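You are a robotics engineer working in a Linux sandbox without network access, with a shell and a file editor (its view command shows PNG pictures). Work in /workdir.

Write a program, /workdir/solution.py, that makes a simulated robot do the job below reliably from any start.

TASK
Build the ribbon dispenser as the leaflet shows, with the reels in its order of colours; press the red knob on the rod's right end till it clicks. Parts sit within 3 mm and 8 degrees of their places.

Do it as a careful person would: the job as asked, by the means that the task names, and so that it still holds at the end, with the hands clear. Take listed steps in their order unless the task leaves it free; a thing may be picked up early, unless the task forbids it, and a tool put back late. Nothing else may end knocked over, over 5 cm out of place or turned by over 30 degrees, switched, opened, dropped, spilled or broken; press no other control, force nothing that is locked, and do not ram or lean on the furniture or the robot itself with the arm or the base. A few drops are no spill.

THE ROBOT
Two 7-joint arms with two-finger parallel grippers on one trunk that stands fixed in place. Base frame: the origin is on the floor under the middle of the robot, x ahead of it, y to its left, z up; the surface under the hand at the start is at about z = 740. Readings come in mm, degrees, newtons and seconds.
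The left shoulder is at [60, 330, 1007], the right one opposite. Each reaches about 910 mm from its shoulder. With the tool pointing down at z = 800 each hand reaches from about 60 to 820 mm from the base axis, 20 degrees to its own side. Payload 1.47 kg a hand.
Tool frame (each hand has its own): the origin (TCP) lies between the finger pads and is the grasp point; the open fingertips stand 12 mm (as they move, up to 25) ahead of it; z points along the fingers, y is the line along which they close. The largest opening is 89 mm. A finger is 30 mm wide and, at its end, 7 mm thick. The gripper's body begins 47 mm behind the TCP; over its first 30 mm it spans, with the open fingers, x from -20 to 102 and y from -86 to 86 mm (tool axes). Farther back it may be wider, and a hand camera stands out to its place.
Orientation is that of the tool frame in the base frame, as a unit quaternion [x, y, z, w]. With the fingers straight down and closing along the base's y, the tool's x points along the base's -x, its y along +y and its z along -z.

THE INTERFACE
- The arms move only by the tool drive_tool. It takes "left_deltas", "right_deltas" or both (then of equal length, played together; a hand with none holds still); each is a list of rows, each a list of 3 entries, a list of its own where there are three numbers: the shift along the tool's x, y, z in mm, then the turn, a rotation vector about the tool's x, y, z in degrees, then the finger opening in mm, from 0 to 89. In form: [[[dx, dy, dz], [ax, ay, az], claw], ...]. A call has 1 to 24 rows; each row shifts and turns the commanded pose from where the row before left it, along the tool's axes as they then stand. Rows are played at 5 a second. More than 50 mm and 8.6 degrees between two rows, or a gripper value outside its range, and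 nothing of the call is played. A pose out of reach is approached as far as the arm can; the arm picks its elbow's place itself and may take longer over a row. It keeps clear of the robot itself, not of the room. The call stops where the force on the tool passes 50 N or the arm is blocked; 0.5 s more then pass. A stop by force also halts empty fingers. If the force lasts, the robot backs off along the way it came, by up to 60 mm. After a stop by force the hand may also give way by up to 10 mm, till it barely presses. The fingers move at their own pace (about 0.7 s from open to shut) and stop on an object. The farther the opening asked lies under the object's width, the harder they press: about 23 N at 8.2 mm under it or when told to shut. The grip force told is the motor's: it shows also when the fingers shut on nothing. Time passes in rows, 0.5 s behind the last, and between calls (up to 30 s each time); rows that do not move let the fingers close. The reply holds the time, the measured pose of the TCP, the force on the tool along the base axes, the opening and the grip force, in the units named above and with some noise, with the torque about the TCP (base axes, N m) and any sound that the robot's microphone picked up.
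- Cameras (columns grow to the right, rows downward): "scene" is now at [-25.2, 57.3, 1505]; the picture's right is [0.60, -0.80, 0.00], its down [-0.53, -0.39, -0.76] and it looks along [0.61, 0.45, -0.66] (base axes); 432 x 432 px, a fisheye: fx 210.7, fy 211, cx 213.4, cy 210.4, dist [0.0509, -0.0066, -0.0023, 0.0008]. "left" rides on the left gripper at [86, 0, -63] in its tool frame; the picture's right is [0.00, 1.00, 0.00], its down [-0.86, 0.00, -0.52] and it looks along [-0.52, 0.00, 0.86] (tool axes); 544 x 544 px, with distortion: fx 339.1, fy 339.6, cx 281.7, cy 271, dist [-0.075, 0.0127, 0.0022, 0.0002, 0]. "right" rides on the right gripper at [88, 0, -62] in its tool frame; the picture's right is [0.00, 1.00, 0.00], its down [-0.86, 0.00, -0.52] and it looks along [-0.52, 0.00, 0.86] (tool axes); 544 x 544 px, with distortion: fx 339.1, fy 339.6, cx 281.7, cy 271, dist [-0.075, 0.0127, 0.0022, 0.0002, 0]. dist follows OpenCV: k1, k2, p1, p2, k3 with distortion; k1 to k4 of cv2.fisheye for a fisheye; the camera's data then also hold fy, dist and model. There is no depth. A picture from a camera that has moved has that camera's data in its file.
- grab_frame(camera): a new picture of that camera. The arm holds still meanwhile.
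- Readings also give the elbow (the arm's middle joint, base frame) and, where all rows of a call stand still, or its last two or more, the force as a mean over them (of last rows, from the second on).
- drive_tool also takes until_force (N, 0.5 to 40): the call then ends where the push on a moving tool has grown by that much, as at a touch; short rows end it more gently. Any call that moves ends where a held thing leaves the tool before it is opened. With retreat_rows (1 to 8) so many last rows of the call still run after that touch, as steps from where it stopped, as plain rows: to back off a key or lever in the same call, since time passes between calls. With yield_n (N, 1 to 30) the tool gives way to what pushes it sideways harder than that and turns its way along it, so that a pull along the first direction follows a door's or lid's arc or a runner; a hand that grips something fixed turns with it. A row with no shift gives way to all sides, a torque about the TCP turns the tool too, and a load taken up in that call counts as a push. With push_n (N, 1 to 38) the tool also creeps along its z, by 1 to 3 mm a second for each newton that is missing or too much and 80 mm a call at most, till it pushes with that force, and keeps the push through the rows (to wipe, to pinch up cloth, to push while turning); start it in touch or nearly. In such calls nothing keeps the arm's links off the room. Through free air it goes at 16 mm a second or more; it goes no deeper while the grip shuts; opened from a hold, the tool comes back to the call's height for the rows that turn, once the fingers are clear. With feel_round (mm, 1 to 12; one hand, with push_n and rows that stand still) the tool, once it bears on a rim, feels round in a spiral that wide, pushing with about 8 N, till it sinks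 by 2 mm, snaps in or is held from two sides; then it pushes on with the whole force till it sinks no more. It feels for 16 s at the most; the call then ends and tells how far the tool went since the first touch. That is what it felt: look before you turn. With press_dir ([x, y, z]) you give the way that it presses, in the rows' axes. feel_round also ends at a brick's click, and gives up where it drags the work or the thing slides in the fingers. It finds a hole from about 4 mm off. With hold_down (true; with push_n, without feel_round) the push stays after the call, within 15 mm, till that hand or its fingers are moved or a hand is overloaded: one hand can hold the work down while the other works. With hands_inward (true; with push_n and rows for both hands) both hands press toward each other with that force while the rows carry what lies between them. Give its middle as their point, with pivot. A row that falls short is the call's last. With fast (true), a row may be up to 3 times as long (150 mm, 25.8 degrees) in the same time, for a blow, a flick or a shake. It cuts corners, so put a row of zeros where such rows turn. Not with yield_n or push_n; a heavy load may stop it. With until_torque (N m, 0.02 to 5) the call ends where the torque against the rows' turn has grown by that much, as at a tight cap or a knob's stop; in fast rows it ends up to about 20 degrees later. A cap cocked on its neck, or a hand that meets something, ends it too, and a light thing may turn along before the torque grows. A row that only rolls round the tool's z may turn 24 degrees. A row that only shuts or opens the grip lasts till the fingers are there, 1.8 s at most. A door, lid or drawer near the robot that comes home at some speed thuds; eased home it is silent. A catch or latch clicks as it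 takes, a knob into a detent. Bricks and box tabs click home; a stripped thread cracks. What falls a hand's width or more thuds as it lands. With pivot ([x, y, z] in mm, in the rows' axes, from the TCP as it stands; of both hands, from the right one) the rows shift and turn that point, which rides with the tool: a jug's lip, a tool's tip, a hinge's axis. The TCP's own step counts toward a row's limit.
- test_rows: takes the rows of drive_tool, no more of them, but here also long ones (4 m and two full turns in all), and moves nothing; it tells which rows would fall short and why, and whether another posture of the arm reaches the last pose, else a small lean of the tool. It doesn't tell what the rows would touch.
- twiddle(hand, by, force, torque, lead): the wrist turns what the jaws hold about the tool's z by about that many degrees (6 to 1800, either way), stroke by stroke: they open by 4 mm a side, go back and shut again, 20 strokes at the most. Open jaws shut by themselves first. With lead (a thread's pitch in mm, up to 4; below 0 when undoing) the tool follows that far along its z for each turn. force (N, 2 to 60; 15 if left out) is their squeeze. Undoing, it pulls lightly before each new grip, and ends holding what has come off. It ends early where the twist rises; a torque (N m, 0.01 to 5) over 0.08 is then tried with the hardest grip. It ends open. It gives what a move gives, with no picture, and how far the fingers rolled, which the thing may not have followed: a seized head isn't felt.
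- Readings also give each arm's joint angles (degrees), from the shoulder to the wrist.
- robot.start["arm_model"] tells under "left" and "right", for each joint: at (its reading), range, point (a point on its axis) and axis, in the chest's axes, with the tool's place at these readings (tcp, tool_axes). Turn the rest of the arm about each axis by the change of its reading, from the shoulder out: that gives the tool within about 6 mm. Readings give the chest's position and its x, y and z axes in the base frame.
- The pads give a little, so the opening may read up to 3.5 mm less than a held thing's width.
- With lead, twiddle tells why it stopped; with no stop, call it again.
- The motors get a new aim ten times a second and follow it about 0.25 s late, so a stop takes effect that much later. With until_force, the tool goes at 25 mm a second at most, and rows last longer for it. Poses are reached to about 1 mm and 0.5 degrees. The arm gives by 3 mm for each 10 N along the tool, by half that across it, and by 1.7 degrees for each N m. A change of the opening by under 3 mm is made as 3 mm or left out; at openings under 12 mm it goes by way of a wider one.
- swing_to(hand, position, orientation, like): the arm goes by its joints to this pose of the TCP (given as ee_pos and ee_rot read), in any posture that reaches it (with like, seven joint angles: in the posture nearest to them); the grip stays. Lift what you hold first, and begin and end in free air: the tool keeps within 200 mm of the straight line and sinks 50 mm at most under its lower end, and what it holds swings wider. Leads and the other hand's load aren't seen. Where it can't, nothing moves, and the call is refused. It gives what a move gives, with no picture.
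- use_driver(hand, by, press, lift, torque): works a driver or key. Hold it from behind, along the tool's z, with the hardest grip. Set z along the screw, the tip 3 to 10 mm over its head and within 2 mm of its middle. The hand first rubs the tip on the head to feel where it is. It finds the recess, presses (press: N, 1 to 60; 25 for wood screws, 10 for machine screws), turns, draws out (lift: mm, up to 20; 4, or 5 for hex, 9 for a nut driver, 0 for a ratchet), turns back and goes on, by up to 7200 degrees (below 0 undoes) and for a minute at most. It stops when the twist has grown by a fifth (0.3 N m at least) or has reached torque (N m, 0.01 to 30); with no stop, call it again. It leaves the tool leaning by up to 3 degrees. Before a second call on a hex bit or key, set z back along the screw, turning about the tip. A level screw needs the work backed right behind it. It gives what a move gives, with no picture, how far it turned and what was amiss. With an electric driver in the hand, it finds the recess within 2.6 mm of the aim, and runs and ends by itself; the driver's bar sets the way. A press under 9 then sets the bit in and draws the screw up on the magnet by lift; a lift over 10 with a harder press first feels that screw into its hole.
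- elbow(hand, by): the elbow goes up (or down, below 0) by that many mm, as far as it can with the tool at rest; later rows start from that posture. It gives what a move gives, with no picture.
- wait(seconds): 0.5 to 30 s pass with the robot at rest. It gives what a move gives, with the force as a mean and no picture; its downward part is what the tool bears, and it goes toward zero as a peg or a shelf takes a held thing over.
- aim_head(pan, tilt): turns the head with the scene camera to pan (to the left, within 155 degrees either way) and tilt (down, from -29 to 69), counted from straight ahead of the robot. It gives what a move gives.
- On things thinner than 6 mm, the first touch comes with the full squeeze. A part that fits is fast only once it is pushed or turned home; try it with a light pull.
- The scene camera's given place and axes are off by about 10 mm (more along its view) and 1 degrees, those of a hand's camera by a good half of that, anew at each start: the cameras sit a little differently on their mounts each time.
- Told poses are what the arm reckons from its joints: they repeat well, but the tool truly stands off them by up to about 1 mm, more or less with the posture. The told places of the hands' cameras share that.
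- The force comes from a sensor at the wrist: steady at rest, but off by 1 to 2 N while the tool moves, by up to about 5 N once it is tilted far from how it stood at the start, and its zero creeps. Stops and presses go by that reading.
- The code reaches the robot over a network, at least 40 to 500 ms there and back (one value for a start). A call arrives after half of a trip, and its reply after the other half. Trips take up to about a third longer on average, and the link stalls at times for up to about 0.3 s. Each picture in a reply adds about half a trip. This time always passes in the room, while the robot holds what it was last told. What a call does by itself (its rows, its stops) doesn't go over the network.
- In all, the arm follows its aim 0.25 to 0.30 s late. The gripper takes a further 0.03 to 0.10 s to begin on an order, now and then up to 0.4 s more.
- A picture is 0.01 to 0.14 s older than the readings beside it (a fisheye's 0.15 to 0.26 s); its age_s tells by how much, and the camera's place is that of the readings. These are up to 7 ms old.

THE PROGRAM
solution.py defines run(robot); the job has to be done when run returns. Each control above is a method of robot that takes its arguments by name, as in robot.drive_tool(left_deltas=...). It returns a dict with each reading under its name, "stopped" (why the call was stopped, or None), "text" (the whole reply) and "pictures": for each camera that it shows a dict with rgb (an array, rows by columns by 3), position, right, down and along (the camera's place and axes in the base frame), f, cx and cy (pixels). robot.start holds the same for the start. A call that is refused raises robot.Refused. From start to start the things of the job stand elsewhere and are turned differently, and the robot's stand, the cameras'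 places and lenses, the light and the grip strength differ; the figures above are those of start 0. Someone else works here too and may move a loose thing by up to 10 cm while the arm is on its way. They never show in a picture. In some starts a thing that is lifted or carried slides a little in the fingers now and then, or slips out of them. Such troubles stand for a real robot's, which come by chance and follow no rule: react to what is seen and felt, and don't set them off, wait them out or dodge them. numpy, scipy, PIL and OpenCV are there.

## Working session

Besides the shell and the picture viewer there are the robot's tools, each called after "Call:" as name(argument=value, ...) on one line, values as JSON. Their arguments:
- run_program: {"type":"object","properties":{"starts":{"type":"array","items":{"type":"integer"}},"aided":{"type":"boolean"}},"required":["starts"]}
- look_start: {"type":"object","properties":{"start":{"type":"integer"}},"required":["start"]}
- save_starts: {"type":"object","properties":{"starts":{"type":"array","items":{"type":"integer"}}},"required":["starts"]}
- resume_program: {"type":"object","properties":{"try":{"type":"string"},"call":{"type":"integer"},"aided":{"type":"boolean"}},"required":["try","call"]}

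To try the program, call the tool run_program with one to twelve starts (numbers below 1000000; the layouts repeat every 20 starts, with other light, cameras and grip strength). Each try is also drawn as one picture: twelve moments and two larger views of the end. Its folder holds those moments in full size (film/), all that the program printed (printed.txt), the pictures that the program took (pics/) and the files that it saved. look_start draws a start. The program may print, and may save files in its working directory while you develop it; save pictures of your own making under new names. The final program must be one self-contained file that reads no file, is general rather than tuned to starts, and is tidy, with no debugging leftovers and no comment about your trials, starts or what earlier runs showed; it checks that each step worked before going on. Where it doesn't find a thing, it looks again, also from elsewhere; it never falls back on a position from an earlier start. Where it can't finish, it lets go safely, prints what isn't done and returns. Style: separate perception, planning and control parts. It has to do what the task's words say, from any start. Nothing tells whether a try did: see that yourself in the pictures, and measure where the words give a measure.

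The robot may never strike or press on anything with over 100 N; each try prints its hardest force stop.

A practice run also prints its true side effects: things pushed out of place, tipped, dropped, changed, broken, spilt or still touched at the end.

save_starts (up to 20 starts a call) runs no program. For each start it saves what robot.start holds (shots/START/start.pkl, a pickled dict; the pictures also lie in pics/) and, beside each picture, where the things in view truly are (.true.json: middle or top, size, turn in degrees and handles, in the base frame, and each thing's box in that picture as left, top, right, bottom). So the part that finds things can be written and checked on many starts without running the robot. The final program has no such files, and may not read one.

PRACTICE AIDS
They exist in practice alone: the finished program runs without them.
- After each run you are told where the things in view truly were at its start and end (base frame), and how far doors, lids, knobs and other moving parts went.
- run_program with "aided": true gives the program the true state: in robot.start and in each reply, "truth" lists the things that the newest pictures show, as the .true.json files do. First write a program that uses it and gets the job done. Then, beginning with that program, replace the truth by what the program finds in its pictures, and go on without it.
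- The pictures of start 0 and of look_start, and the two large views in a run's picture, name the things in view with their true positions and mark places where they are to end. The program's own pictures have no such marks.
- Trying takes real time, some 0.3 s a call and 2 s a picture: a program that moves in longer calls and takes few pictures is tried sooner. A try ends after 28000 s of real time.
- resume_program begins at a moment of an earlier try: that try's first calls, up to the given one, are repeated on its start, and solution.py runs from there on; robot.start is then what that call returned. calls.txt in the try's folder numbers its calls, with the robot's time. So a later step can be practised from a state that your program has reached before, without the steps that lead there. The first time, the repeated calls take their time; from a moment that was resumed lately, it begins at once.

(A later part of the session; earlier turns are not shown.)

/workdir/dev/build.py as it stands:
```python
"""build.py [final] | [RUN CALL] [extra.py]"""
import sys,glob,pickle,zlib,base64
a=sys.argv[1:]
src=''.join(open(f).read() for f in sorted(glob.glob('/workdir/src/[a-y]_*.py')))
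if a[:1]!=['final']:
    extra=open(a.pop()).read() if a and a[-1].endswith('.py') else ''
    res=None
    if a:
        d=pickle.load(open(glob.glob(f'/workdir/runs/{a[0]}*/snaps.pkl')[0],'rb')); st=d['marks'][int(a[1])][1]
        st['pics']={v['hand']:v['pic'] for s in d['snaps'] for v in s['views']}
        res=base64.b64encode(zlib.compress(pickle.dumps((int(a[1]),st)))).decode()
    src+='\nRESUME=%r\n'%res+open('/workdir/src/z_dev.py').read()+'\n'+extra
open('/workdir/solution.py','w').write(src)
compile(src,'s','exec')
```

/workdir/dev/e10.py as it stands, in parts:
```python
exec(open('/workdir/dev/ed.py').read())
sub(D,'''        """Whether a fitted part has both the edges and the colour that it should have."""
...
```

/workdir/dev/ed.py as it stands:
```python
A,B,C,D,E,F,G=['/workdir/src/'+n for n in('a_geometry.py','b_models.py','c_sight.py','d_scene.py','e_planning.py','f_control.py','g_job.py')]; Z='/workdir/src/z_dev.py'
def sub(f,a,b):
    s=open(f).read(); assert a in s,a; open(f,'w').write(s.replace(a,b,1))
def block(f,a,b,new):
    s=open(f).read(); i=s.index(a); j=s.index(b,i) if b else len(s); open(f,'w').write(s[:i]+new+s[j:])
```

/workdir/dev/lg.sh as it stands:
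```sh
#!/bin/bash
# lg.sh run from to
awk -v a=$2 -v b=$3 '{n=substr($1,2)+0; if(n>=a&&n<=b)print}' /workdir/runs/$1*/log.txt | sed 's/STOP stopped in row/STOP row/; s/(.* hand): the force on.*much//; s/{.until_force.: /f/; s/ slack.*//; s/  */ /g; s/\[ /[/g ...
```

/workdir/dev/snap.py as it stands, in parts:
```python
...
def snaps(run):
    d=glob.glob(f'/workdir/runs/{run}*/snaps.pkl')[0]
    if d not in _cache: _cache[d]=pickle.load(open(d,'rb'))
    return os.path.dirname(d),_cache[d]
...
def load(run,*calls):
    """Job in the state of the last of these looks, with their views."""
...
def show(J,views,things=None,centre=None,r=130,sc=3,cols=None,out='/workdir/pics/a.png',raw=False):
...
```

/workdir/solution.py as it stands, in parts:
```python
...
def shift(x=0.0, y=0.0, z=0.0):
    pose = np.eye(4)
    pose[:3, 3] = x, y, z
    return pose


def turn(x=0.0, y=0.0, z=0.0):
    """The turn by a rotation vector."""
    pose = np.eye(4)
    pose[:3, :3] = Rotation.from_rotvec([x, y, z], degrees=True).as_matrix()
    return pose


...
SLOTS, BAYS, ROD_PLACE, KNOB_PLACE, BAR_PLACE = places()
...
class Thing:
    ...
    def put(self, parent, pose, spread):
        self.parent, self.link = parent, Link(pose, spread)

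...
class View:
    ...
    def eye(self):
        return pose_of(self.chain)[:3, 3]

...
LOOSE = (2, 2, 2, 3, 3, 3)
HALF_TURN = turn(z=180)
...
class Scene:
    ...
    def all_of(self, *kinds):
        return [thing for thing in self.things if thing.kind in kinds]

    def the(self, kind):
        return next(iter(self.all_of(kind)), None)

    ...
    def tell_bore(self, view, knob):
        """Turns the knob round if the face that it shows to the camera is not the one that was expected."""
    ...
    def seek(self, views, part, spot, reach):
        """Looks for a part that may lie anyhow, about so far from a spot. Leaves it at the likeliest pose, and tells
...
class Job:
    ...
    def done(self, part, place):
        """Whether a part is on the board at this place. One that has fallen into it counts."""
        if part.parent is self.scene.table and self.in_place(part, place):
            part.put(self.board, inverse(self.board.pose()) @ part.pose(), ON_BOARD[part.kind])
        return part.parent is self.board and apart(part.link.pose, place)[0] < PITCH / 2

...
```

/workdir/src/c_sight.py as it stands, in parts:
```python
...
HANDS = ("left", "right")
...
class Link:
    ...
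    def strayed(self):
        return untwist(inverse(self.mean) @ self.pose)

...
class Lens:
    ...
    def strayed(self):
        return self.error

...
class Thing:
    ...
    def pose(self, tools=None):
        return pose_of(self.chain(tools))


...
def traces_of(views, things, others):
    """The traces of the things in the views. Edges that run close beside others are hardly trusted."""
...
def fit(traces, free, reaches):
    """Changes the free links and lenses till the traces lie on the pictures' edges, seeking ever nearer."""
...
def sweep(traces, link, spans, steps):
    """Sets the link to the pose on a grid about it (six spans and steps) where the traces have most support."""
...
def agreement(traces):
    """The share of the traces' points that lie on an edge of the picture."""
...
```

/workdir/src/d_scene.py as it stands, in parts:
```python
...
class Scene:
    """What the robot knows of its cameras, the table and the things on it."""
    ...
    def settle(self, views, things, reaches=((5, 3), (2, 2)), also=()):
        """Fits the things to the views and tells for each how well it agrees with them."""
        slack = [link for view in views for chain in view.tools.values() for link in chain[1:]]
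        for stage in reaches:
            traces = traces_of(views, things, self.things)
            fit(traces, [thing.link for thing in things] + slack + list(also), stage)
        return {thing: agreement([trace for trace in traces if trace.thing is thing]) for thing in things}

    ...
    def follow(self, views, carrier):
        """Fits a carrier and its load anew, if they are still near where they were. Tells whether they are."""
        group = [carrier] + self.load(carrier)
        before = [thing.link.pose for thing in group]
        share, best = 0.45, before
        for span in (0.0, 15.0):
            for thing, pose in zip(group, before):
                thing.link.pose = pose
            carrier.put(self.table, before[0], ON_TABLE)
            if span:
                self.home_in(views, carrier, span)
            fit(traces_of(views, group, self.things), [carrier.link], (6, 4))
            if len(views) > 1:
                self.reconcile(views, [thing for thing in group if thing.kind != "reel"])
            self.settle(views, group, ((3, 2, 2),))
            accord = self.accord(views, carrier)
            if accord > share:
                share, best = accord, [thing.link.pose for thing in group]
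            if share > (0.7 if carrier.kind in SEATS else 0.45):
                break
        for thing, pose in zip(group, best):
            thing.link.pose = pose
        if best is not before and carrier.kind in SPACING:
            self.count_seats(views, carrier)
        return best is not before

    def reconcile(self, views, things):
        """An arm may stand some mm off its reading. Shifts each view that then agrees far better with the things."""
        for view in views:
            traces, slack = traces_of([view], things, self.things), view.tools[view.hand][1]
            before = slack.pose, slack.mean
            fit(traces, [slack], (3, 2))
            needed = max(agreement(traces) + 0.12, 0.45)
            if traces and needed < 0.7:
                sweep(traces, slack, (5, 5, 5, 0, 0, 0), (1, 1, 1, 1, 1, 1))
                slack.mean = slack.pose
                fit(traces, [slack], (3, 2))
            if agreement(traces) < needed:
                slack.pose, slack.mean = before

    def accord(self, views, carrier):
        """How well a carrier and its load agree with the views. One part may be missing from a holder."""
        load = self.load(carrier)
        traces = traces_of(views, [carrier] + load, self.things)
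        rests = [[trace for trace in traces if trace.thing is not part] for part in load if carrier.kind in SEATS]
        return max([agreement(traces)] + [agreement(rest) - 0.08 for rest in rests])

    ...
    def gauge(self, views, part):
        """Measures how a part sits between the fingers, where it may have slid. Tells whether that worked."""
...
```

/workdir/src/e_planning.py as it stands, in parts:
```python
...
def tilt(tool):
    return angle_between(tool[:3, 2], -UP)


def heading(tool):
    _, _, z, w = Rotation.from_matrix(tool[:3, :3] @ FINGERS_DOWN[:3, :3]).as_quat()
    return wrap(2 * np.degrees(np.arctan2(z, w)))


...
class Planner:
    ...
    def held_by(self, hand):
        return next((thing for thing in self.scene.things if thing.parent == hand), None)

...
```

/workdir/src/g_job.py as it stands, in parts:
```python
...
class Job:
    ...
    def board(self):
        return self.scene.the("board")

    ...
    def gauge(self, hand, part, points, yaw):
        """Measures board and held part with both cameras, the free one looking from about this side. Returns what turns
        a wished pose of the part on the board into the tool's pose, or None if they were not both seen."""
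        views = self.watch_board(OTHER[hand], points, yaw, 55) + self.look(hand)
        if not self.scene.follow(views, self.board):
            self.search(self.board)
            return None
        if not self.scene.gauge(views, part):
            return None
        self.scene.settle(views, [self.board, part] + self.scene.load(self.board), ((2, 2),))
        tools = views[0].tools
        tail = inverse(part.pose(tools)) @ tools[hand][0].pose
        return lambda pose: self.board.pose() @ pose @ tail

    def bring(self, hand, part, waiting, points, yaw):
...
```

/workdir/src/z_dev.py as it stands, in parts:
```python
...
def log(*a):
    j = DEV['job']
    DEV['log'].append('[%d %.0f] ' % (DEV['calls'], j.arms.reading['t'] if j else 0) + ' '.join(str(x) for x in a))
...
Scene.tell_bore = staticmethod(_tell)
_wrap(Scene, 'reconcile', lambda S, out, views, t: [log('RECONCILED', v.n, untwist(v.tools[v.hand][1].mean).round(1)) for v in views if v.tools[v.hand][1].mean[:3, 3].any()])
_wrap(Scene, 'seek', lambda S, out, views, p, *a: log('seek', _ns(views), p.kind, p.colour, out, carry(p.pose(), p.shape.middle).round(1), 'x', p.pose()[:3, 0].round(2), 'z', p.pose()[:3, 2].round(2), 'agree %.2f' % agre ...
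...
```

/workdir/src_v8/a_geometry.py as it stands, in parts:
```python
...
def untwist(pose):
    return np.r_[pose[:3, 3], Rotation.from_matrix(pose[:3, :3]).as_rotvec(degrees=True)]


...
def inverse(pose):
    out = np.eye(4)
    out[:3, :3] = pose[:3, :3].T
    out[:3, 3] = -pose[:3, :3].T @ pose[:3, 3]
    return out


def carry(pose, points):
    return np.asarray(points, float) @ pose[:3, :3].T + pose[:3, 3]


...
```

```bash
cd /workdir && grep -E "gauge.*(rod|knob)" runs/030_start119/log.txt | cut -c1-150; cat > dev/t21.py <<'E'
exec(open('/workdir/dev/snap.py').read())
J,vs=load('030_start119',1362,1363); S=J.scene; part=J.planner.held_by('left')
print(J.board.pose()[:3,3])
ok=S.follow(vs,J.board); print(J.board.pose()[:3,3],[untwist(vs[0].tools[h][1].pose) for h in HANDS])
ok2=S.gauge(vs,part); print(J.board.pose()[:3,3],[untwist(vs[0].tools[h][1].pose) for h in HANDS])
S.settle(vs,[J.board,part]+S.load(J.board),((2,2),)); print(J.board.pose()[:3,3],[untwist(vs[0].tools[h][1].pose) for h in HANDS],[agreement(traces_of([v],[part],S.things)) for v in vs])
print(carry(part.pose(vs[0].tools),part.shape.middle),[(t['name'],t['centre']) for t in J.truth if t['name'] in('reel rod','dispenser board')])
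show(J,vs,sc=2,cols=2)
E
OMP_NUM_THREADS=1 python3 dev/t21.py
```

```text
[1318 2640] gauge [1317, 1318] rod True [-1.87  0.19  0.19  0.    0.54  0.26] agree 0.26 0.33
[1342 2680] gauge [1341, 1342] rod True [-3.52  0.07  0.72  0.    0.89  0.31] agree 0.25 0.33
[1363 2714] gauge [1362, 1363] rod True [-1.67  0.15  1.01  0.    0.92  0.34] agree 0.47 0.38
[1381 2735] gauge [1380, 1381] rod True [-5.23  0.33 -0.23  0.    1.66  0.47] agree 0.31 0.20
[1409 2778] gauge [1408, 1409] rod True [-3.8   0.49  0.69  0.    1.94  0.66] agree 0.29 0.31
[1435 2819] gauge [1434, 1435] rod True [-5.85  0.65 -0.84  0.01  1.26  0.76] agree 0.24 0.16
[1482 2906] gauge [1481, 1482] knob True [ 1.21  0.04 -0.48  0.   -1.    0.13] agree 0.49 0.49
[1649 3375] gauge [1648, 1649] knob True [ 0.15  0.04 -0.16  0.   -0.61  0.14] agree 0.44 0.54
[539.41  95.76 739.95]
[537.14  95.81 739.95] [array([0., 0., 0., 0., 0., 0.]), array([ 0.23,  2.41, -0.84, -0.1 , -0.05,  0.02])]
[537.14  95.81 739.95] [array([ 0.03, -0.06,  0.  ,  0.  ,  0.  ,  0.  ]), array([ 0.01,  2.36, -1.22, -0.03, -0.04,  0.  ])]
[537.58  95.65 739.95] [array([ 0.12, -0.21,  0.15,  0.  ,  0.  ,  0.  ]), array([ 0.  ,  2.24, -0.93, -0.06, -0.09,  0.06])] [np.float64(0.4674860850456312), np.float64(0.17106456001623224)]
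[551.49 288.85 781.92] [('dispenser board', [537.0, 92.0, 750.0]), ('reel rod', [551.0, 282.0, 784.0])]
```

View /workdir/pics/a.png

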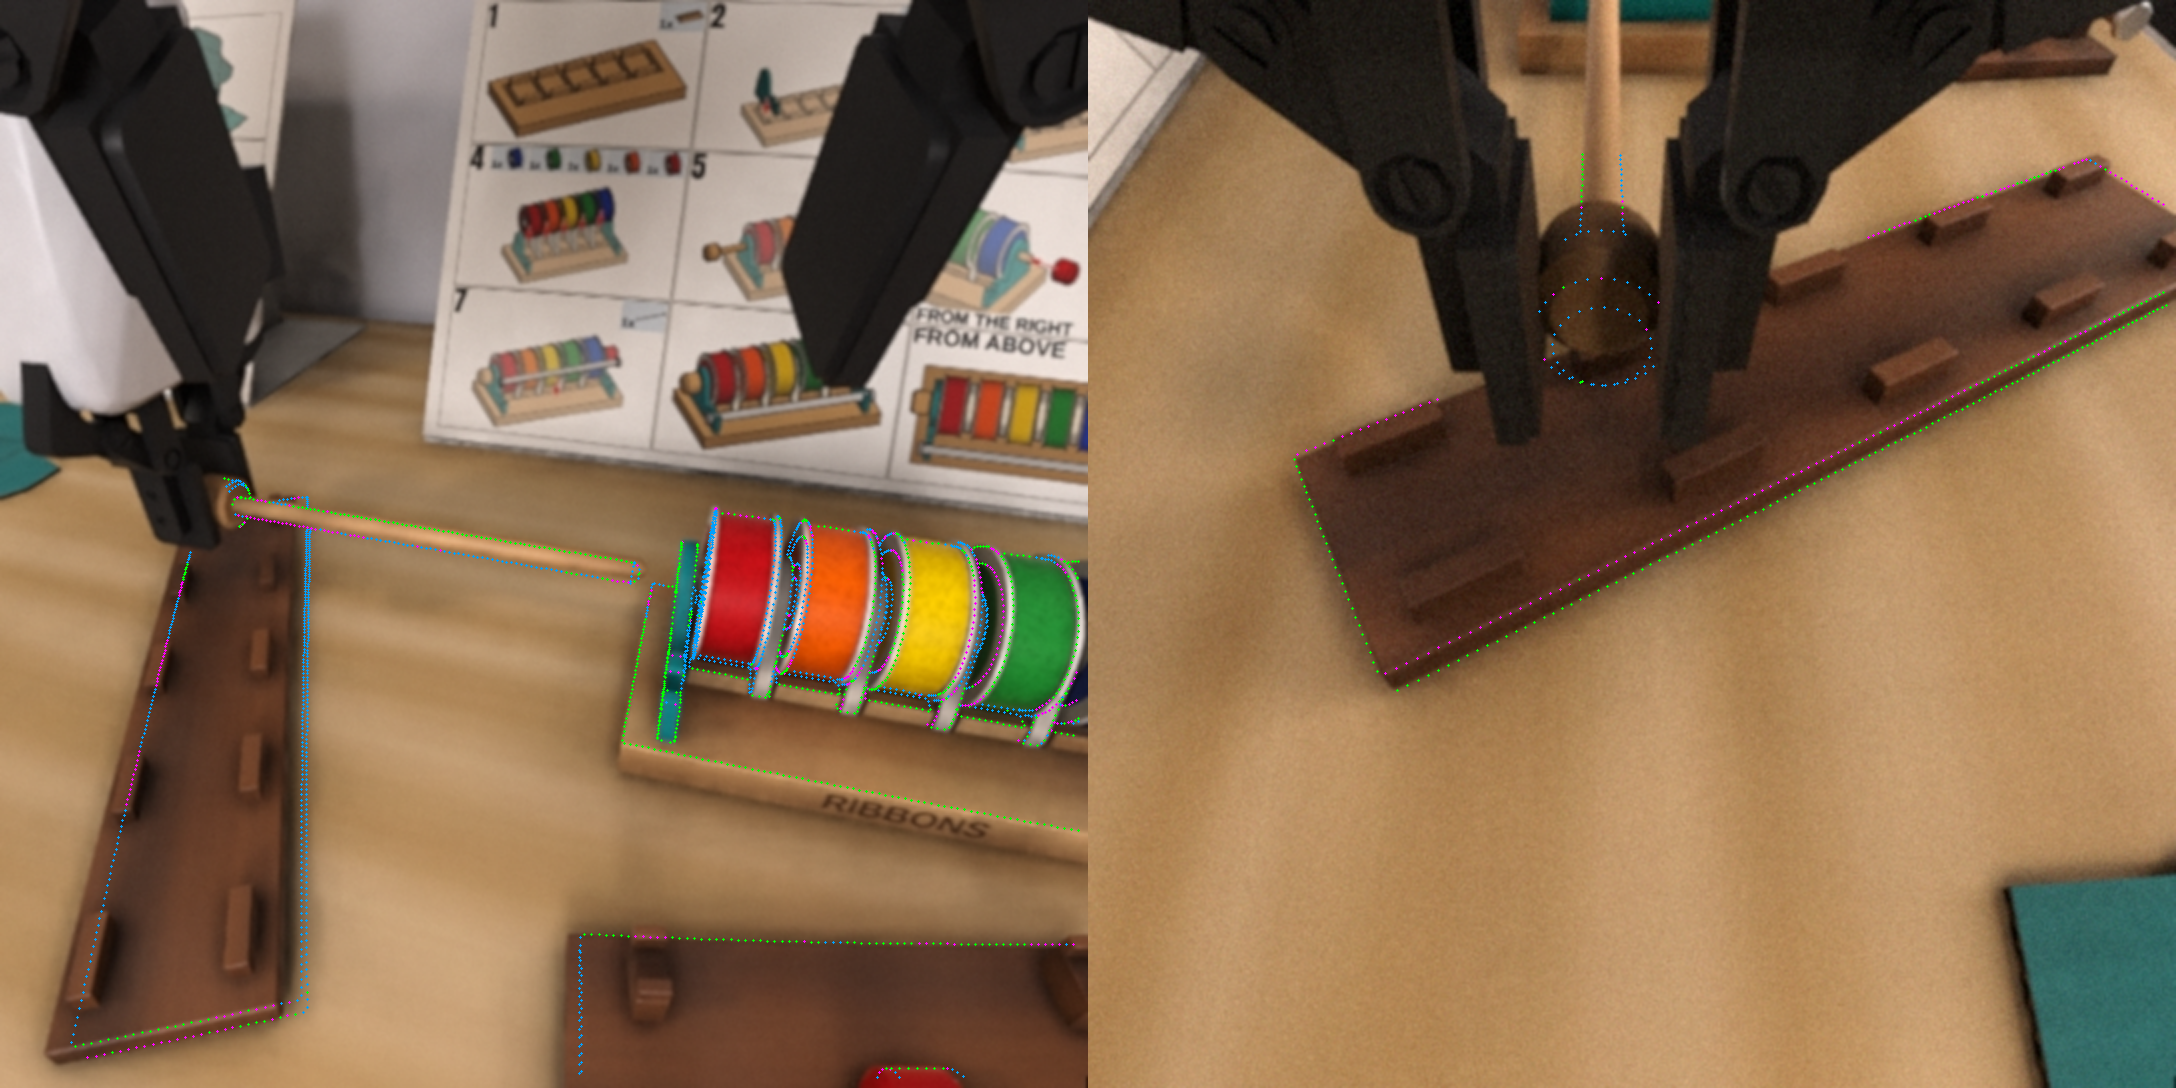

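```bash
cd /workdir && cat > dev/t24.py <<'E'
exec(open('/workdir/dev/snap.py').read())
import sys
run,last=sys.argv[1],int(sys.argv[2])
d,D=snaps(run)
st0=D['snaps'][10]['state']
for s in D['snaps']:
    if s['call']>last: break
    for vv in s['views']:
        if vv['hand']!=sys.argv[3]: continue
        J,vs=load(run,vv['n']); S=J.scene; v=vs[0]
        still=[]
        for t,(k,p,l,c) in zip(S.things,st0['things']):
            if t.kind in ('rod holder','reel holder') or (t.parent.__class__ is Thing and t.parent.kind in ('rod holder','reel holder')): t.link.pose=l[0]; still.append(t)
        tr=traces_of([v],still,S.things); n=sum(t.trust.sum() for t in tr)
        if n<200: continue
        m=S.mounts[v.hand]; m.mean=m.pose; m.spread=np.array([0,0,0,1,1,.3])
        sweep(tr,m,(0,0,0,1.8,1.8,0),(1,1,1,.1,.1,1)); fit(tr,[m],(2,2))
        T=v.tools[v.hand][0].pose
        print(v.n,'%.2f'%agreement(tr),m.strayed()[3:].round(2),T[:3,3].round(),'hd %.0f tilt %.0f'%(heading(T),tilt(T)),np.round(J.arms.reading[v.hand+'_joint angles']).astype(int),flush=True)
E
OMP_NUM_THREADS=1 python3 dev/t24.py 030_start119 530 right
```

```text
72 0.66 [-0.25 -0.1  -0.23] [547.  15. 837.] hd -180 tilt 0 [35 32  0 95  0 53 35]
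100 0.40 [-0.09  0.11  0.12] [545. 170. 840.] hd -180 tilt 12 [50 47 -2 72 -9 54 53]
125 0.49 [-0.3  -0.02 -0.25] [546. 140. 837.] hd -180 tilt 0 [44 49  0 65  0 65 44]
167 0.60 [-0.25 -0.1  -0.15] [528. 102. 919.] hd -91 tilt 3 [ 37  34   6  79  -2  65 -46]
170 0.79 [-0.03 -0.26  0.03] [480.  67. 919.] hd -16 tilt 3 [  26   26   21   92   -7   65 -117]
223 0.65 [-0.45 -0.63  0.08] [335.  28. 919.] hd -82 tilt 3 [ 14  -2  38 128   5  52 -49]
226 0.51 [ 0.01 -0.27 -0.05] [292. -15. 920.] hd -7 tilt 3 [  21  -12   30  136   10   57 -128]
249 0.69 [ 0.01 -0.23 -0.01] [430. -64. 992.] hd 180 tilt 45 [ -7 -14  24 136  61  59 -17]
252 0.65 [ 0.04 -0.11  0.06] [430. -40. 973.] hd 180 tilt 45 [ -5 -10  27 135  62  54 -16]
255 0.64 [-0.01 -0.13  0.27] [431. -15. 948.] hd 180 tilt 45 [ -3  -6  30 135  64  47 -18]
269 0.50 [-0.41  0.06 -0.2 ] [545. 108. 836.] hd 180 tilt 0 [ 32  45  16  75 -12  62  49]
298 0.56 [-0.36  0.   -0.14] [546.  78. 836.] hd -180 tilt 0 [ 28  41  17  82 -13  59  47]
324 0.67 [-0.27 -0.14 -0.43] [545.  46. 836.] hd 180 tilt 0 [ 24  36  17  90 -12  55  45]
350 0.62 [ 0.02 -0.51  0.02] [424. 124. 931.] hd 15 tilt 32 [  48   11    8  118  -43   33 -106]
354 0.62 [ 0.02 -0.51  0.03] [424. 124. 931.] hd 15 tilt 32 [  48   11    8  118  -43   33 -106]
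357 0.61 [ 0.03 -0.51  0.03] [424. 124. 931.] hd 15 tilt 32 [  48   11    8  118  -43   33 -106]
377 0.63 [-0.09 -0.44  0.04] [422.  93. 932.] hd 15 tilt 32 [  46    6    8  125  -43   30 -108]
382 0.64 [-0.09 -0.42  0.04] [422.  93. 932.] hd 15 tilt 32 [  46    6    8  125  -43   30 -108]
385 0.65 [-0.08 -0.42  0.04] [422.  93. 932.] hd 15 tilt 32 [  46    6    8  125  -43   30 -108]
415 0.56 [-0.29  0.03  0.02] [548. 157. 922.] hd -86 tilt 13 [ 37  41   8  68   5  63 -53]
418 0.56 [ 0.07 -0.33  0.01] [478. 155. 910.] hd -11 tilt 5 [  38   36   18   79  -16   65 -110]
440 0.55 [ 0.02 -0.55  0.04] [398.  54. 946.] hd 15 tilt 32 [  28   -4   25  134  -37   28 -113]
444 0.54 [ 0.02 -0.4   0.04] [398.  54. 946.] hd 15 tilt 32 [  28   -4   25  134  -37   28 -113]
451 0.55 [ 0.06 -0.52 -0.03] [396.  57. 946.] hd 15 tilt 32 [  28   -4   25  133  -38   30 -112]
465 0.54 [ 0.2  -0.59 -0.01] [366.  82. 960.] hd 5 tilt 32 [ 31  -2  30 127 -39  43 -97]
479 0.52 [ 0.09 -0.49  0.12] [369.  66. 959.] hd 10 tilt 32 [  30   -6   28  132  -36   37 -105]
493 0.54 [-0.02 -0.47  0.09] [397.  58. 945.] hd 15 tilt 32 [  28   -3   25  133  -38   29 -111]
```

```bash
cd /workdir && python3 - <<'E'
exec(open('/workdir/dev/ed.py').read())
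block(D,'    def reconcile(','    def accord','''    def reconcile(self, views, things):
        """An arm may stand some mm off its reading. Shifts each view that then agrees far better with the things."""
        for view in views:
            traces, slack = traces_of([view], things, self.things), view.tools[view.hand][1]
            before = slack.pose
            fit(traces, [slack], (3, 2))
            needed = max(agreement(traces) + 0.12, 0.45)
            if traces and needed < 0.7:
                sweep(traces, slack, (5, 5, 5, 0, 0, 0), (1, 1, 1, 1, 1, 1))
                fit(traces, [slack], (3, 2))
            if agreement(traces) < needed:
                slack.pose = before

''')
sub(G,'''        tools = views[0].tools
        tail =''','''        tools = views[0].tools
        for _, slack in tools.values():
            slack.mean = slack.pose
        tail =''')
sub(Z,"untwist(v.tools[v.hand][1].mean).round(1)) for v in views if v.tools[v.hand][1].mean[:3, 3].any()])","v.tools[v.hand][1].strayed().round(1)) for v in views if np.linalg.norm(v.tools[v.hand][1].strayed()[:3]) > 1.5])")
E
cat > dev/t23.py <<'E'
exec(open('/workdir/dev/snap.py').read())
import re,sys
rec=Scene.reconcile
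FIRED=[]
def rec2(S,views,things):
    rec(S,views,things); FIRED[:]=[(v.hand[0],v.tools[v.hand][1].strayed()[:3].round(1).tolist()) for v in views if v.tools[v.hand][1].strayed().any()]
for run in sys.argv[1:]:
    L=open(f'/workdir/runs/{run}/log.txt').read()
    gs=[(int(a),int(b),k) for a,b,k in re.findall(r'gauge \[(\d+), (\d+)\] (\w+) True',L)]
    if '119' in run: gs=gs[6:12]+gs[-14:]
    n=0
    for a,b,k in gs:
        res=[]
        for on in (1,0):
            Scene.reconcile=rec2 if on else (lambda *a:None)
            J,vs=load(run,a,b); S=J.scene; hand=vs[1].hand; part=J.planner.held_by(hand)
            ok=S.follow(vs,J.board); ok2=S.gauge(vs,part); S.settle(vs,[J.board,part]+S.load(J.board),((2,2),))
            rel=(inverse(J.board.pose())@part.pose(vs[0].tools))@np.r_[part.shape.middle,1]
            res.append((int(ok and ok2),rel[:3].round(1),np.array([agreement(traces_of([v],[J.board]+S.load(J.board),S.things)) for v in vs]),list(FIRED)))
            if not FIRED: break
        if len(res)>1:
            T=J.truth; bt=[t for t in T if t['name']=='dispenser board']; pc=carry(part.pose(vs[0].tools),part.shape.middle)
            pt=min(T,key=lambda t:np.linalg.norm(np.array(t['centre'])-pc))
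            tr=(J.board.pose()[:3,:3].T@(np.array(pt['centre'])-bt[0]['centre'])+[0,0,10.5]).round(1) if bt else 0
            print(run[-3:],a,k,'new',res[0][0],(res[0][1]-tr).round(1),res[0][2],'old',res[1][0],(res[1][1]-tr).round(1),res[1][2],res[0][3],flush=True)
        else: n+=1
    print(run[-3:],'unchanged',n,flush=True)
E
export OMP_NUM_THREADS=1; (timeout 570 python3 dev/t23.py 030_start119 030_start112 030_start110 030_start114 030_start115 030_start116 030_start117 > /tmp/a.txt 2>&1 &  timeout 570 python3 dev/t23.py 029_start108 029_start101 029_start103 029_start104 029_start105 029_start107 029_start90 029_start95 > /tmp/b.txt 2>&1; wait); cat /tmp/b.txt /tmp/a.txt
```

```text
108 51 cheek new 1 [ 0.4 -0.3  0. ] [0.87 0.94] old 1 [ 0.4 -0.3 -0.1] [0.84 0.94] [('l', [-1.9, 0.1, 0.5])]
108 107 divider new 1 [0.6 0.3 0. ] [0.71 0.81] old 1 [ 2.6  0.9 -1.6] [0.75 0.41] [('r', [-0.0, -1.7, -0.6])]
108 136 divider new 1 [0.  0.5 0.9] [0.71 0.77] old 1 [ 2.   1.  -0.8] [0.73 0.38] [('r', [-0.6, -1.7, -0.5])]
108 273 reel new 1 [ 0.6  0.4 -0.5] [0.63 0.67] old 1 [-1.4  0.4 -0.4] [0.63 0.4 ] [('l', [-2.0, 0.0, -0.2])]
108 303 reel new 1 [ 0.3 -0.5 -0.1] [0.6  0.53] old 1 [-1.4 -0.5 -0.1] [0.61 0.53] [('l', [-2.1, -0.0, 0.1])]
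108 414 knob new 1 [ 1.3  0.4 -1. ] [0.72 0.45] old 1 [-1.   0.3 -1.3] [0.46 0.61] [('l', [-1.4, -0.2, 0.0])]
108 unchanged 8
101 unchanged 11
103 unchanged 14
104 282 reel new 1 [ 0.1  0.7 -0.6] [0.7  0.82] old 1 [-1.1  0.7 -0.5] [0.7  0.44] [('l', [-1.6, 0.2, 0.3])]
104 unchanged 13
105 unchanged 14
107 unchanged 14
t90 unchanged 14
t95 466 bar new 1 [-0.3 -0.3 -0.2] [0.82 0.74] old 1 [-0.3 -0.2 -0.1] [0.83 0.67] [('l', [-0.9, 1.0, -0.1])]
t95 unchanged 13
119 350 reel new 1 [ 0.1  0.8 -0.1] [0.63 0.73] old 1 [ 2.2  0.8 -0.3] [0.58 0.45] [('l', [-3.0, -0.0, 0.4])]
119 377 reel new 1 [-0.1 -0.3 -0.5] [0.6  0.76] old 1 [ 2.2  0.9 -0.6] [0.62 0.29] [('l', [2.0, -1.4, 0.2])]
119 440 reel new 1 [ 1.4  1.4 -0.2] [0.23 0.43] old 1 [-0.1  1.3 -0.2] [0.32 0.8 ] [('r', [-0.3, -2.4, 0.3])]
119 451 reel new 1 [ 1.3  1.2 -0.5] [0.24 0.5 ] old 1 [ 4.8  1.1 -0.7] [0.57 0.42] [('l', [-4.1, 0.2, -0.3])]
119 465 reel new 1 [ 1.8  0.7 -0.4] [0.25 0.53] old 1 [ 5.6  0.6 -0.4] [0.57 0.42] [('l', [-4.1, -0.0, -1.0])]
119 479 reel new 1 [ 1.5  0.9 -0.7] [0.22 0.6 ] old 1 [ 4.9  0.9 -0.8] [0.58 0.42] [('l', [-4.0, 0.2, -0.5])]
119 1095 reel new 1 [ 1.5  1.1 -0.5] [0.29 0.49] old 1 [ 4.9  1.1 -0.6] [0.57 0.35] [('l', [-3.5, 0.0, -0.6])]
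119 1176 reel new 1 [ 1.5 -0.1 -0.2] [0.17 0.57] old 1 [ 0.2 -0.1 -0.1] [0.32 0.68] [('r', [0.6, -2.2, 0.7])]
119 1202 reel new 1 [ 2.2  0.  -0.9] [0.23 0.49] old 1 [ 0.6  0.  -0.8] [0.25 0.73] [('r', [0.2, -2.2, 1.1])]
119 1213 reel new 1 [ 1.7  0.1 -1.1] [0.28 0.51] old 1 [ 0.4  0.2 -1. ] [0.22 0.74] [('r', [0.6, -1.8, 0.1]), ('l', [-0.1, -0.0, 0.0])]
119 1317 rod new 1 [ 0.7 -0.9 -0.7] [0.71 0.  ] old 1 [ 0.7 -0.9 -0.7] [0.71 0.  ] [('r', [0.0, -0.0, 0.1])]
119 1362 rod new 1 [-0.7 -1.2  0.7] [0.59 0.  ] old 1 [-0.8 -1.4  1.1] [0.64 0.  ] [('r', [-0.2, 1.6, -0.1])]
119 1481 knob new 1 [-4.5  0.1  1.3] [0.6  0.39] old 1 [-4.5  0.1  1.3] [0.6  0.39] [('l', [0.0, -0.0, -0.1]), ('r', [0.0, -0.0, 0.0])]
119 unchanged 7
112 347 reel new 1 [0.2 0.4 0.5] [0.73 0.72] old 1 [0.2 1.1 0.4] [0.73 0.44] [('l', [-0.1, 1.4, 0.7])]
112 unchanged 11
110 unchanged 13
114 unchanged 20
115 unchanged 14
116 unchanged 14
117 504 knob new 1 [ 0.7 -0.2 -0.2] [0.8  0.68] old 1 [-0.7 -0.3  0.1] [0.79 0.3 ] [('r', [-1.4, -0.0, 0.3])]
117 unchanged 14
```

```bash
cd /workdir && python3 - <<'E'
exec(open('/workdir/dev/ed.py').read())
block(D,'    def reconcile(','    def accord','''    def reconcile(self, views, things):
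        """An arm may stand some mm off its reading, so that views disagree. Shifts each that this clearly helps."""
        showing = [traces for traces in (traces_of([view], things, self.things) for view in views)
                   if sum(len(trace.points) for trace in traces) > 100]
        for traces in showing if len(showing) > 1 else ():
            slack = traces[0].view.tools[traces[0].view.hand][1]
            before = slack.pose, slack.mean
            fit(traces, [slack], (3, 2))
            needed = max(agreement(traces) + 0.12, 0.45)
            if needed < 0.7:
                sweep(traces, slack, (5, 5, 5, 0, 0, 0), (1, 1, 1, 1, 1, 1))
                slack.mean = slack.pose
                fit(traces, [slack], (3, 2))
            if agreement(traces) < needed:
                slack.pose, slack.mean = before

''')
sub(D,'''            if len(views) > 1:
                self.reconcile(views, [thing for thing in group if thing.kind != "reel"])
''','''            self.reconcile(views, [thing for thing in group if thing.kind != "reel"])
''')
sub(Z,"v.tools[v.hand][1].strayed().round(1)) for v in views if np.linalg.norm(v.tools[v.hand][1].strayed()[:3]) > 1.5])","v.tools[v.hand][1].mean[:3, 3].round(1)) for v in views if len(views) > 1 and np.linalg.norm(v.tools[v.hand][1].mean[:3, 3]) > 1.5])")
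E
sed -i 's/v.tools\[v.hand\]\[1\].strayed()\[:3\].round(1).tolist()) for v in views if v.tools\[v.hand\]\[1\].strayed().any()/v.tools[v.hand][1].mean[:3,3].round(1).tolist()) for v in views if v.tools[v.hand][1].mean[:3,3].any()/' dev/t23.py
export OMP_NUM_THREADS=1; (timeout 570 python3 dev/t23.py 030_start119 030_start112 030_start110 030_start114 030_start115 030_start116 030_start117 > /tmp/a.txt 2>&1 &  timeout 570 python3 dev/t23.py 029_start108 029_start101 029_start103 029_start104 029_start105 029_start107 029_start90 029_start95 > /tmp/b.txt 2>&1; wait); cat /tmp/b.txt /tmp/a.txt | grep -v unchanged; dev/lg.sh 030_start119 1318 1450 | grep -E "follow|gauge|f4.0|f3" | cut -c1-120 | head -70
```

```text
108 51 cheek new 1 [ 0.3 -0.2 -0.1] [0.88 0.94] old 1 [ 0.4 -0.3 -0.1] [0.84 0.94] [('l', [-2.8, 0.3, 1.5])]
108 107 divider new 1 [0.6 0.4 0. ] [0.73 0.81] old 1 [ 2.6  0.9 -1.6] [0.75 0.41] [('r', [0.0, -1.9, -0.6])]
108 136 divider new 1 [0.  0.7 0.8] [0.73 0.77] old 1 [ 2.   1.  -0.8] [0.73 0.38] [('r', [-0.6, -1.9, -0.5])]
108 273 reel new 1 [ 0.7  0.4 -0.5] [0.65 0.81] old 1 [-1.4  0.4 -0.4] [0.63 0.4 ] [('l', [-2.0, 0.1, -0.2])]
108 303 reel new 1 [ 0.6 -0.5  0.1] [0.62 0.61] old 1 [-1.4 -0.5 -0.1] [0.61 0.53] [('l', [-1.8, -0.0, -0.7])]
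104 282 reel new 1 [ 0.2  0.7 -0.7] [0.71 0.82] old 1 [-1.1  0.7 -0.5] [0.7  0.44] [('l', [-1.9, 0.2, 0.3])]
t95 466 bar new 1 [-0.2 -0.5 -0.2] [0.82 0.77] old 1 [-0.3 -0.2 -0.1] [0.83 0.67] [('l', [-0.8, 1.3, -1.1])]
119 350 reel new 1 [ 0.1  0.9 -0.1] [0.63 0.74] old 1 [ 2.2  0.8 -0.3] [0.58 0.45] [('l', [-3.0, -0.0, 0.4])]
119 377 reel new 1 [-0.1 -0.2 -0.6] [0.63 0.77] old 1 [ 2.2  0.9 -0.6] [0.62 0.29] [('l', [2.0, -1.5, 1.0])]
119 440 reel new 1 [-0.2  1.3 -0.2] [0.61 0.79] old 1 [-0.1  1.3 -0.2] [0.32 0.8 ] [('r', [0.5, -4.4, -1.8])]
119 451 reel new 1 [-0.2  1.1 -0.6] [0.58 0.75] old 1 [ 4.8  1.1 -0.7] [0.57 0.42] [('l', [-4.4, 0.0, 0.2])]
119 465 reel new 1 [ 0.2  0.7 -0.4] [0.57 0.79] old 1 [ 5.6  0.6 -0.4] [0.57 0.42] [('l', [-4.5, -0.1, -0.3])]
119 479 reel new 1 [ 0.   0.8 -0.7] [0.58 0.81] old 1 [ 4.9  0.9 -0.8] [0.58 0.42] [('l', [-4.4, -0.0, 0.2])]
119 1095 reel new 1 [-0.2  1.1 -0.8] [0.58 0.74] old 1 [ 4.9  1.1 -0.6] [0.57 0.35] [('l', [-4.5, -0.2, 0.4])]
119 1176 reel new 1 [-0.1 -0.1 -0.1] [0.56 0.68] old 1 [ 0.2 -0.1 -0.1] [0.32 0.68] [('r', [0.5, -4.8, 2.0])]
119 1202 reel new 1 [ 0.6  0.1 -0.8] [0.53 0.73] old 1 [ 0.6  0.  -0.8] [0.25 0.73] [('r', [0.4, -4.8, 2.1])]
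119 1213 reel new 1 [ 0.4  0.2 -0.8] [0.57 0.73] old 1 [ 0.4  0.2 -1. ] [0.22 0.74] [('l', [3.4, 0.1, -1.0])]
119 1226 reel new 1 [ 0.2  0.2 -0.9] [0.73 0.73] old 1 [ 0.   0.3 -0.5] [0.72 0.45] [('r', [-1.5, -0.2, 3.2]), ('l', [2.2, -0.1, -0.1])]
112 240 reel new 1 [-0.2  0.1 -0.3] [0.75 0.77] old 1 [-0.2  0.  -0.2] [0.74 0.78] [('l', [-0.1, -0.2, 0.4])]
112 347 reel new 1 [0.1 0.4 0.2] [0.74 0.74] old 1 [0.2 1.1 0.4] [0.73 0.44] [('l', [-0.9, 1.2, 1.8])]
117 504 knob new 1 [ 0.6 -0.2 -0.1] [0.79 0.74] old 1 [-0.7 -0.3  0.1] [0.79 0.3 ] [('r', [-1.3, 0.3, -0.1])]
[1318 2640] follow [1317, 1318] board True [537.2 95.6 740. ] yaw -89.8 moved [-2.52 2.87 0.29] agree 0.70
[1318 2640] gauge [1317, 1318] rod True [-1.87 0.19 0.19 0. 0.54 0.26] agree 0.26 0.33
[1319 2645] l 2 f4.0} p [548.4 380.6 794.1] e [0.2 0. 0.2 0. -0. 0.1] F [-0.2 0.1 -0.3] w 21.7 
[1323 2647] follow [1323] board True [537.6 96.2 740. ] yaw -89.8 moved [-0.79 0. 0.07] agree 0.63
[1324 2651] l 6 f4.0} p [548.1 354.9 793.9] e [-0.2 -0.7 -0. 0. -0. 0.1] F [0. 0. -0.6] w 21.7 
[1325 2651] follow [1325] board True [538.1 96.2 740. ] yaw -89.8 moved [0.03 0.53 0.01] agree 0.63
[1326 2655] l 7 f4.0} p [547.9 324.8 793.8] e [-0.5 0.2 -0.1 0.1 -0.1 0.1] F [-0.1 0. -0.3] w 21.7 
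[1327 2655] follow [1327] board True [537.6 96.3 740. ] yaw -89.8 moved [-0.15 -0.45 -0.06] agree 0.65
[1328 2658] l 7 f4.0} p [548.5 293.4 793.9] e [0. -0.2 -0. 0.1 0.1 0.1] F [-0.1 0.1 -0.5] w 21.7 
[1329 2658] follow [1329] board True [538.5 95.8 740. ] yaw -89.8 moved [0.49 0.9 0.05] agree 0.61
[1330 2662] l 7 f4.0} p [548.7 262.5 793.8] e [0.1 -0.1 -0.1 0.1 -0.1 0.1] F [-0.2 0.4 -0.2] w 21.7 
[1331 2662] follow [1331] board True [538.4 95.9 740. ] yaw -89.8 moved [-0.08 -0.14 0.01] agree 0.62
[1332 2666] l 7 f4.0} p [548.9 231.6 794.3] e [0.2 0. 0.4 0.1 -0.1 0.1] F [-0.6 0.1 0.2] w 21.7 
[1333 2666] follow [1333] board True [538.5 95.9 740. ] yaw -89.8 moved [0.04 0.07 -0. ] agree 0.62
[1334 2669] l 7 f4.0} p [548.7 215.6 793.9] e [-0.1 15. -0. 0.1 0.1 0.1] F [0.1 0. -0.4] w 21.7 STOP row 5 
[1335 2669] follow [1335] board True [538.2 96. 740. ] yaw -89.7 moved [-0.16 -0.28 0.04] agree 0.61
[1337 2677] l 2 f4.0} p [548.1 381.9 792.5] e [0.1 0.5 -1.2 0. -0. -0.1] F [-0.1 0. 0. ] w 21.7 
[1342 2680] follow [1341, 1342] board True [537.7 96.6 740. ] yaw -89.8 moved [-0.59 -0.46 -0.11] agree 0.67
[1342 2680] gauge [1341, 1342] rod True [-3.52 0.07 0.72 0. 0.89 0.31] agree 0.25 0.33
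[1343 2683] l 2 f4.0} p [549. 380.4 793.4] e [-0. 0.2 0.4 0. 0.1 0.1] F [0.1 -0.2 -0.4] w 21.7 
[1347 2686] follow [1347] board True [538.4 97.1 740. ] yaw -90.1 moved [-0.62 0.39 -0.2 ] agree 0.57
[1348 2690] l 6 f4.0} p [549.2 355.6 792.2] e [0.1 0.4 -0.8 0. 0.1 0.1] F [0. 0.3 -0.3] w 21.7 
[1349 2690] follow [1349] board True [538.7 96.9 740. ] yaw -90.0 moved [0.2 0.28 0.07] agree 0.58
[1350 2694] l 7 f4.0} p [549. 323.8 793.7] e [-0.2 -0.4 0.7 0.1 0.2 0.1] F [-0.1 0.1 -0.2] w 21.7 
[1351 2694] follow [1351] board True [538.8 96.9 740. ] yaw -90.0 moved [-0.02 0.1 -0.04] agree 0.58
[1352 2697] l 7 f4.0} p [549.6 293.5 792.6] e [0.4 0.3 -0.4 0. 0.1 0.1] F [-0.6 0.3 -0.2] w 21.7 
[1353 2697] follow [1353] board True [538.8 96.9 740. ] yaw -90.0 moved [-0. 0.02 0.05] agree 0.55
[1354 2701] l 7 f4.0} p [549.2 262. 793. ] e [-0.1 -0.2 0. 0. 0.1 0.1] F [-0.2 -0.2 0.1] w 21.7 
[1355 2701] follow [1355] board True [539. 97. 740.] yaw -90.0 moved [-0.06 0.13 0.02] agree 0.56
[1356 2704] l 7 f4.0} p [549.5 238.7 793. ] e [0.1 7.5 0. 0.1 -0.3 -0.3] F [-0.6 -0.3 -0.1] w 21.7 STOP row 7 
[1357 2704] follow [1357] board True [539.4 95.8 740. ] yaw -90.1 moved [1.22 0.46 -0.16] agree 0.53
[1359 2712] l 2 f4.0} p [551.9 379.1 793.5] e [0.3 -0.5 0.7 -0. -0.2 0.1] F [-0.2 0. -0.4] w 21.3 
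[1363 2714] follow [1362, 1363] board True [538.3 93.5 740. ] yaw -89.9 moved [2.25 -1.15 0.26] agree 0.62
[1363 2714] gauge [1362, 1363] rod True [-1.67 0.15 1.01 0. 0.92 0.34] agree 0.47 0.38
[1364 2717] l 2 f4.0} p [549.7 378.6 792.3] e [-0.3 0.1 -0.2 -0. 0.1 -0.3] F [-0.3 0.1 -0.4] w 21.3 
[1372 2724] follow [1372] board True [538.2 95.2 740. ] yaw -90.0 moved [-1.93 -0.31 -0.04] agree 0.52
[1373 2728] l 4 f4.0} p [551.3 353.8 792.6] e [0.1 0.3 0.1 -0. -0.1 -0.3] F [0.1 1.3 0.2] w 21.3 
[1374 2728] follow [1374] board True [539.4 87.9 740. ] yaw -90.8 moved [7.29 1.19 -0.81] agree 0.50
[1376 2732] l 2 f4.0} p [554.9 372.4 792.4] e [-0. -0.7 0.1 -0.2 -0. 0.1] F [-0.3 -0.1 -0.2] w 21.3 
[1381 2735] follow [1380, 1381] board True [539. 88.4 740. ] yaw -90.7 moved [-0.52 -0.47 0.07] agree 0.62
[1381 2735] gauge [1380, 1381] rod True [-5.23 0.33 -0.23 0. 1.66 0.47] agree 0.31 0.20
[1382 2739] l 2 f4.0} p [553.8 370. 792.2] e [-0.3 -0.4 -0.4 0.3 -0.3 0. ] F [0. 0.1 -0.2] w 21.3 
[1390 2746] follow [1390] board True [539.4 88.1 740. ] yaw -91.0 moved [0.32 0.43 -0.24] agree 0.54
[1391 2750] l 4 f4.0} p [552.7 345.4 792. ] e [0.1 -0. -0.6 0.2 0.1 0.2] F [-0.2 0.1 -0.3] w 21.3 
[1392 2750] follow [1392] board True [539.4 87.8 740. ] yaw -91.0 moved [0.26 0.04 0.01] agree 0.57
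[1393 2753] l 7 f4.0} p [551.9 314.3 792.3] e [-0.3 -0.1 -0.3 0.2 0.1 0. ] F [-0.2 0. 0. ] w 21.3 
[1394 2753] follow [1394] board True [539.3 87.8 740. ] yaw -91.0 moved [-0.01 -0.16 0.02] agree 0.60
[1395 2757] l 7 f4.0} p [551.6 283.4 792.7] e [-0.2 -0. 0.1 -0.3 -0.4 0. ] F [0. -0.1 -0.3] w 21.3 
[1396 2757] follow [1396] board True [539.4 87.5 740. ] yaw -90.9 moved [0.38 0.1 0.01] agree 0.57
[1397 2761] l 7 f4.0} p [551.6 252.7 792.9] e [0.2 0.3 0.3 0.1 0.1 -0.1] F [-0.1 0.4 0.1] w 21.3 
[1398 2761] follow [1398] board True [539.1 87.7 740. ] yaw -90.9 moved [-0.2 -0.32 0.01] agree 0.59
[1399 2764] l 7 f4.0} p [550.9 221. 792.6] e [-0.1 -0.4 0. -0. -0.1 -0.1] F [0. 0. 1.6] w 21.3 
[1400 2764] follow [1400] board True [539.3 87.3 740. ] yaw -91.0 moved [0.39 0.26 -0.04] agree 0.59
[1401 2768] l 7 f4.0} p [550.8 200.7 792.7] e [0.2 10.3 0.1 -0. -0.1 -0.1] F [0.1 -0.5 1.6] w 21.3 STOP row 6 
[1402 2768] follow [1402] board True [539.2 87.4 740. ] yaw -90.9 moved [-0.12 -0.09 0.05] agree 0.59
[1404 2776] l 2 f4.0} p [555.3 370. 792.1] e [0.1 0.7 -0.5 0.2 0.2 -0.1] F [0. 0.1 -0.3] w 21.3 
[1409 2778] follow [1408, 1409] board True [538.8 87.1 740. ] yaw -90.8 moved [0.27 -0.46 0.1 ] agree 0.61
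[1409 2778] gauge [1408, 1409] rod True [-3.8 0.49 0.69 0. 1.94 0.66] agree 0.29 0.31
[1410 2782] l 2 f4.0} p [555.2 369.7 791.2] e [0.1 -0.6 -0.1 -0.3 -0.1 -0.4] F [-0.3 -0.3 -0.3] w 21.3 
[1416 2787] follow [1416] board True [539.2 88. 740. ] yaw -90.8 moved [-1. 0.22 0.08] agree 0.63
[1417 2791] l 4 f4.0} p [554.1 345.2 792. ] e [-0.6 -0.1 -0.5 -0.3 -0. 0.2] F [-0.1 0.1 -0.4] w 21.3 
[1418 2791] follow [1418] board True [539.8 87.6 740. ] yaw -90.9 moved [0.34 0.59 -0.09] agree 0.61
[1419 2794] l 7 f4.0} p [553.9 314.1 792.8] e [-0.3 -0.2 0.3 -0.3 -0. 0.2] F [-0.3 -0.2 -0.3] w 21.3 
[1420 2794] follow [1420] board True [539.6 87.6 740. ] yaw -90.8 moved [0.03 -0.18 0.05] agree 0.61
[1421 2798] l 7 f4.0} p [553.6 283.2 792.7] e [-0.1 -0.1 0.2 -0.1 -0. -0.1] F [-0.1 -0.1 0. ] w 21.3 
[1422 2798] follow [1422] board True [539.4 87.8 740. ] yaw -90.8 moved [-0.14 -0.18 0. ] agree 0.63
[1423 2802] l 7 f4.0} p [553.3 252. 792.4] e [0. -0.3 -0.1 0.4 -0. -0.1] F [-0.4 0.3 0.3] w 21.3 
[1424 2802] follow [1424] board True [539.6 87.6 740. ] yaw -90.9 moved [0.13 0.11 -0.02] agree 0.60
[1425 2805] l 7 f4.0} p [553.6 221.6 793.1] e [0.8 0.3 0.6 -0.1 -0. 0.2] F [-1.4 1. 0.7] w 21.3 
[1426 2805] follow [1426] board True [539.7 87.4 740. ] yaw -91.0 moved [0.19 0.19 -0.09] agree 0.59
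```

```bash
cd /workdir && python3 dev/build.py final && python3 - <<'E'
import ast,re,collections
src=open('solution.py').read()
print('long lines',[i+1 for i,l in enumerate(src.splitlines()) if len(l)>120])
tree=ast.parse(src)
words=collections.Counter(re.findall(r'[A-Za-z_]\w*',src))
defs=[n.name for n in ast.walk(tree) if isinstance(n,(ast.FunctionDef,ast.ClassDef))]
tops=[t.id for n in tree.body if isinstance(n,ast.Assign) for tt in n.targets for t in ast.walk(tt) if isinstance(t,ast.Name)]
print('unused',[d for d in defs+tops if words[d]<2])
for f in ast.walk(tree):
    if isinstance(f,ast.FunctionDef):
        st={n.id for n in ast.walk(f) if isinstance(n,ast.Name) and isinstance(n.ctx,ast.Store)}|{a.arg for a in f.args.args}
        ld={n.id for n in ast.walk(f) if isinstance(n,ast.Name) and isinstance(n.ctx,ast.Load)}
        u=st-ld-{'_','self'}
        if u: print(f.name,u)
print(re.findall(r'.*(?:open\(|print\(|truth|TODO|debug|trial|pickle).*',src))
E
python3 -m pyflakes solution.py 2>&1 | head; cat > dev/t21.py <<'E'
exec(open('/workdir/dev/snap.py').read())
J,vs=load('030_start118',701,704,706,709); S=J.scene; k=S.the('knob')
print(S.seek(vs,k,np.array([342,302,752.]),60),k.pose()[:3,0],k.pose()[:3,3])
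J,vs=load('030_start118',713); S=J.scene; k=S.the('knob'); print(k.pose()[:3,0]); S.tell_bore(vs,k); print(k.pose()[:3,0])
import re
for run in sorted(glob.glob('/workdir/runs/029_*')):
    L=open(run+'/log.txt').read()
    for n,d in re.findall(r'bore (\d+) (\[.*\])',L)[:1]:
        J,vs=load(os.path.basename(run),int(n)); k=J.scene.the('knob'); out=[]
        for flip in (np.eye(4),HALF_TURN):
            k.link.pose=k.link.pose@flip; J.scene.tell_bore(vs,k); out.append(k.link.pose[:3,0].round(1))
        print(run[-3:],d,*out)
J,vs=load('030_start113',467); S=J.scene
r=[p for p in S.all_of('reel') if p.colour=='green'][0]; r.put(S.table,inverse(S.table.pose())@J.board.pose()@BAYS[3]@shift(-3)@turn(x=40,z=5),LOOSE); print(J.done(r,BAYS[3]),untwist(r.link.pose))
E
OMP_NUM_THREADS=1 python3 dev/t21.py
```

```text
long lines []
unused []
['    """The poses that suit the clues best. Guesses through the points are bettered by trial, in ever finer steps."""', '        trials = poses[:, None] @ middle @ twists(steps.reshape(-1, 6)).reshape(count, -1, 4, 4) @ inverse(middle)', '        scores = judge(trials.reshape(-1, 4, 4), scale).reshape(count, -1)', '        poses, scores = trials[np.arange(count), scores.argmax(axis=1)], scores.max(axis=1)', '        print(f"Stopped: {trouble}. Not done: {\', \'.join(job.undone()) or \'nothing else\'}.")']
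python3.13: No module named pyflakesTraceback (most recent call last):
  File "/workdir/dev/t21.py", line 3, in <module>
    print(S.seek(vs,k,np.array([342,302,752.]),60),k.pose()[:3,0],k.pose()[:3,3])
          ~~~~~~^^^^^^^^^^^^^^^^^^^^^^^^^^^^^^^^^^
  File "/workdir/src/d_scene.py", line 552, in seek
    for pose in self.guesses(clues, part, spot, reach):
                ~~~~~~~~~~~~^^^^^^^^^^^^^^^^^^^^^^^^^^
  File "/workdir/src/d_scene.py", line 537, in guesses
    for pose in hunt(clues, self.fresh_colour(clues, part, spot, reach), self.height):
                            ~~~~~~~~~~~~~~~~~^^^^^^^^^^^^^^^^^^^^^^^^^^
  File "/workdir/src/d_scene.py", line 522, in fresh_colour
    return points[best][np.argsort(self.stale(points[best], part) - now[best])[:500]]
                                   ~~~~~~~~~~^^^^^^^^^^^^^^^^^^^^
  File "/workdir/src/d_scene.py", line 509, in stale
    share[holder.shape.hull.at(holder.pose()).gap(points * [1, 1, 0] + self.height * UP) < 25] = 0
    ~~~~~^^^^^^^^^^^^^^^^^^^^^^^^^^^^^^^^^^^^^^^^^^^^^^^^^^^^^^^^^^^^^^^^^^^^^^^^^^^^^^^^^^^^^
IndexError: boolean index did not match indexed array along axis 0; size of axis is 1 but size of corresponding boolean axis is 20000
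```

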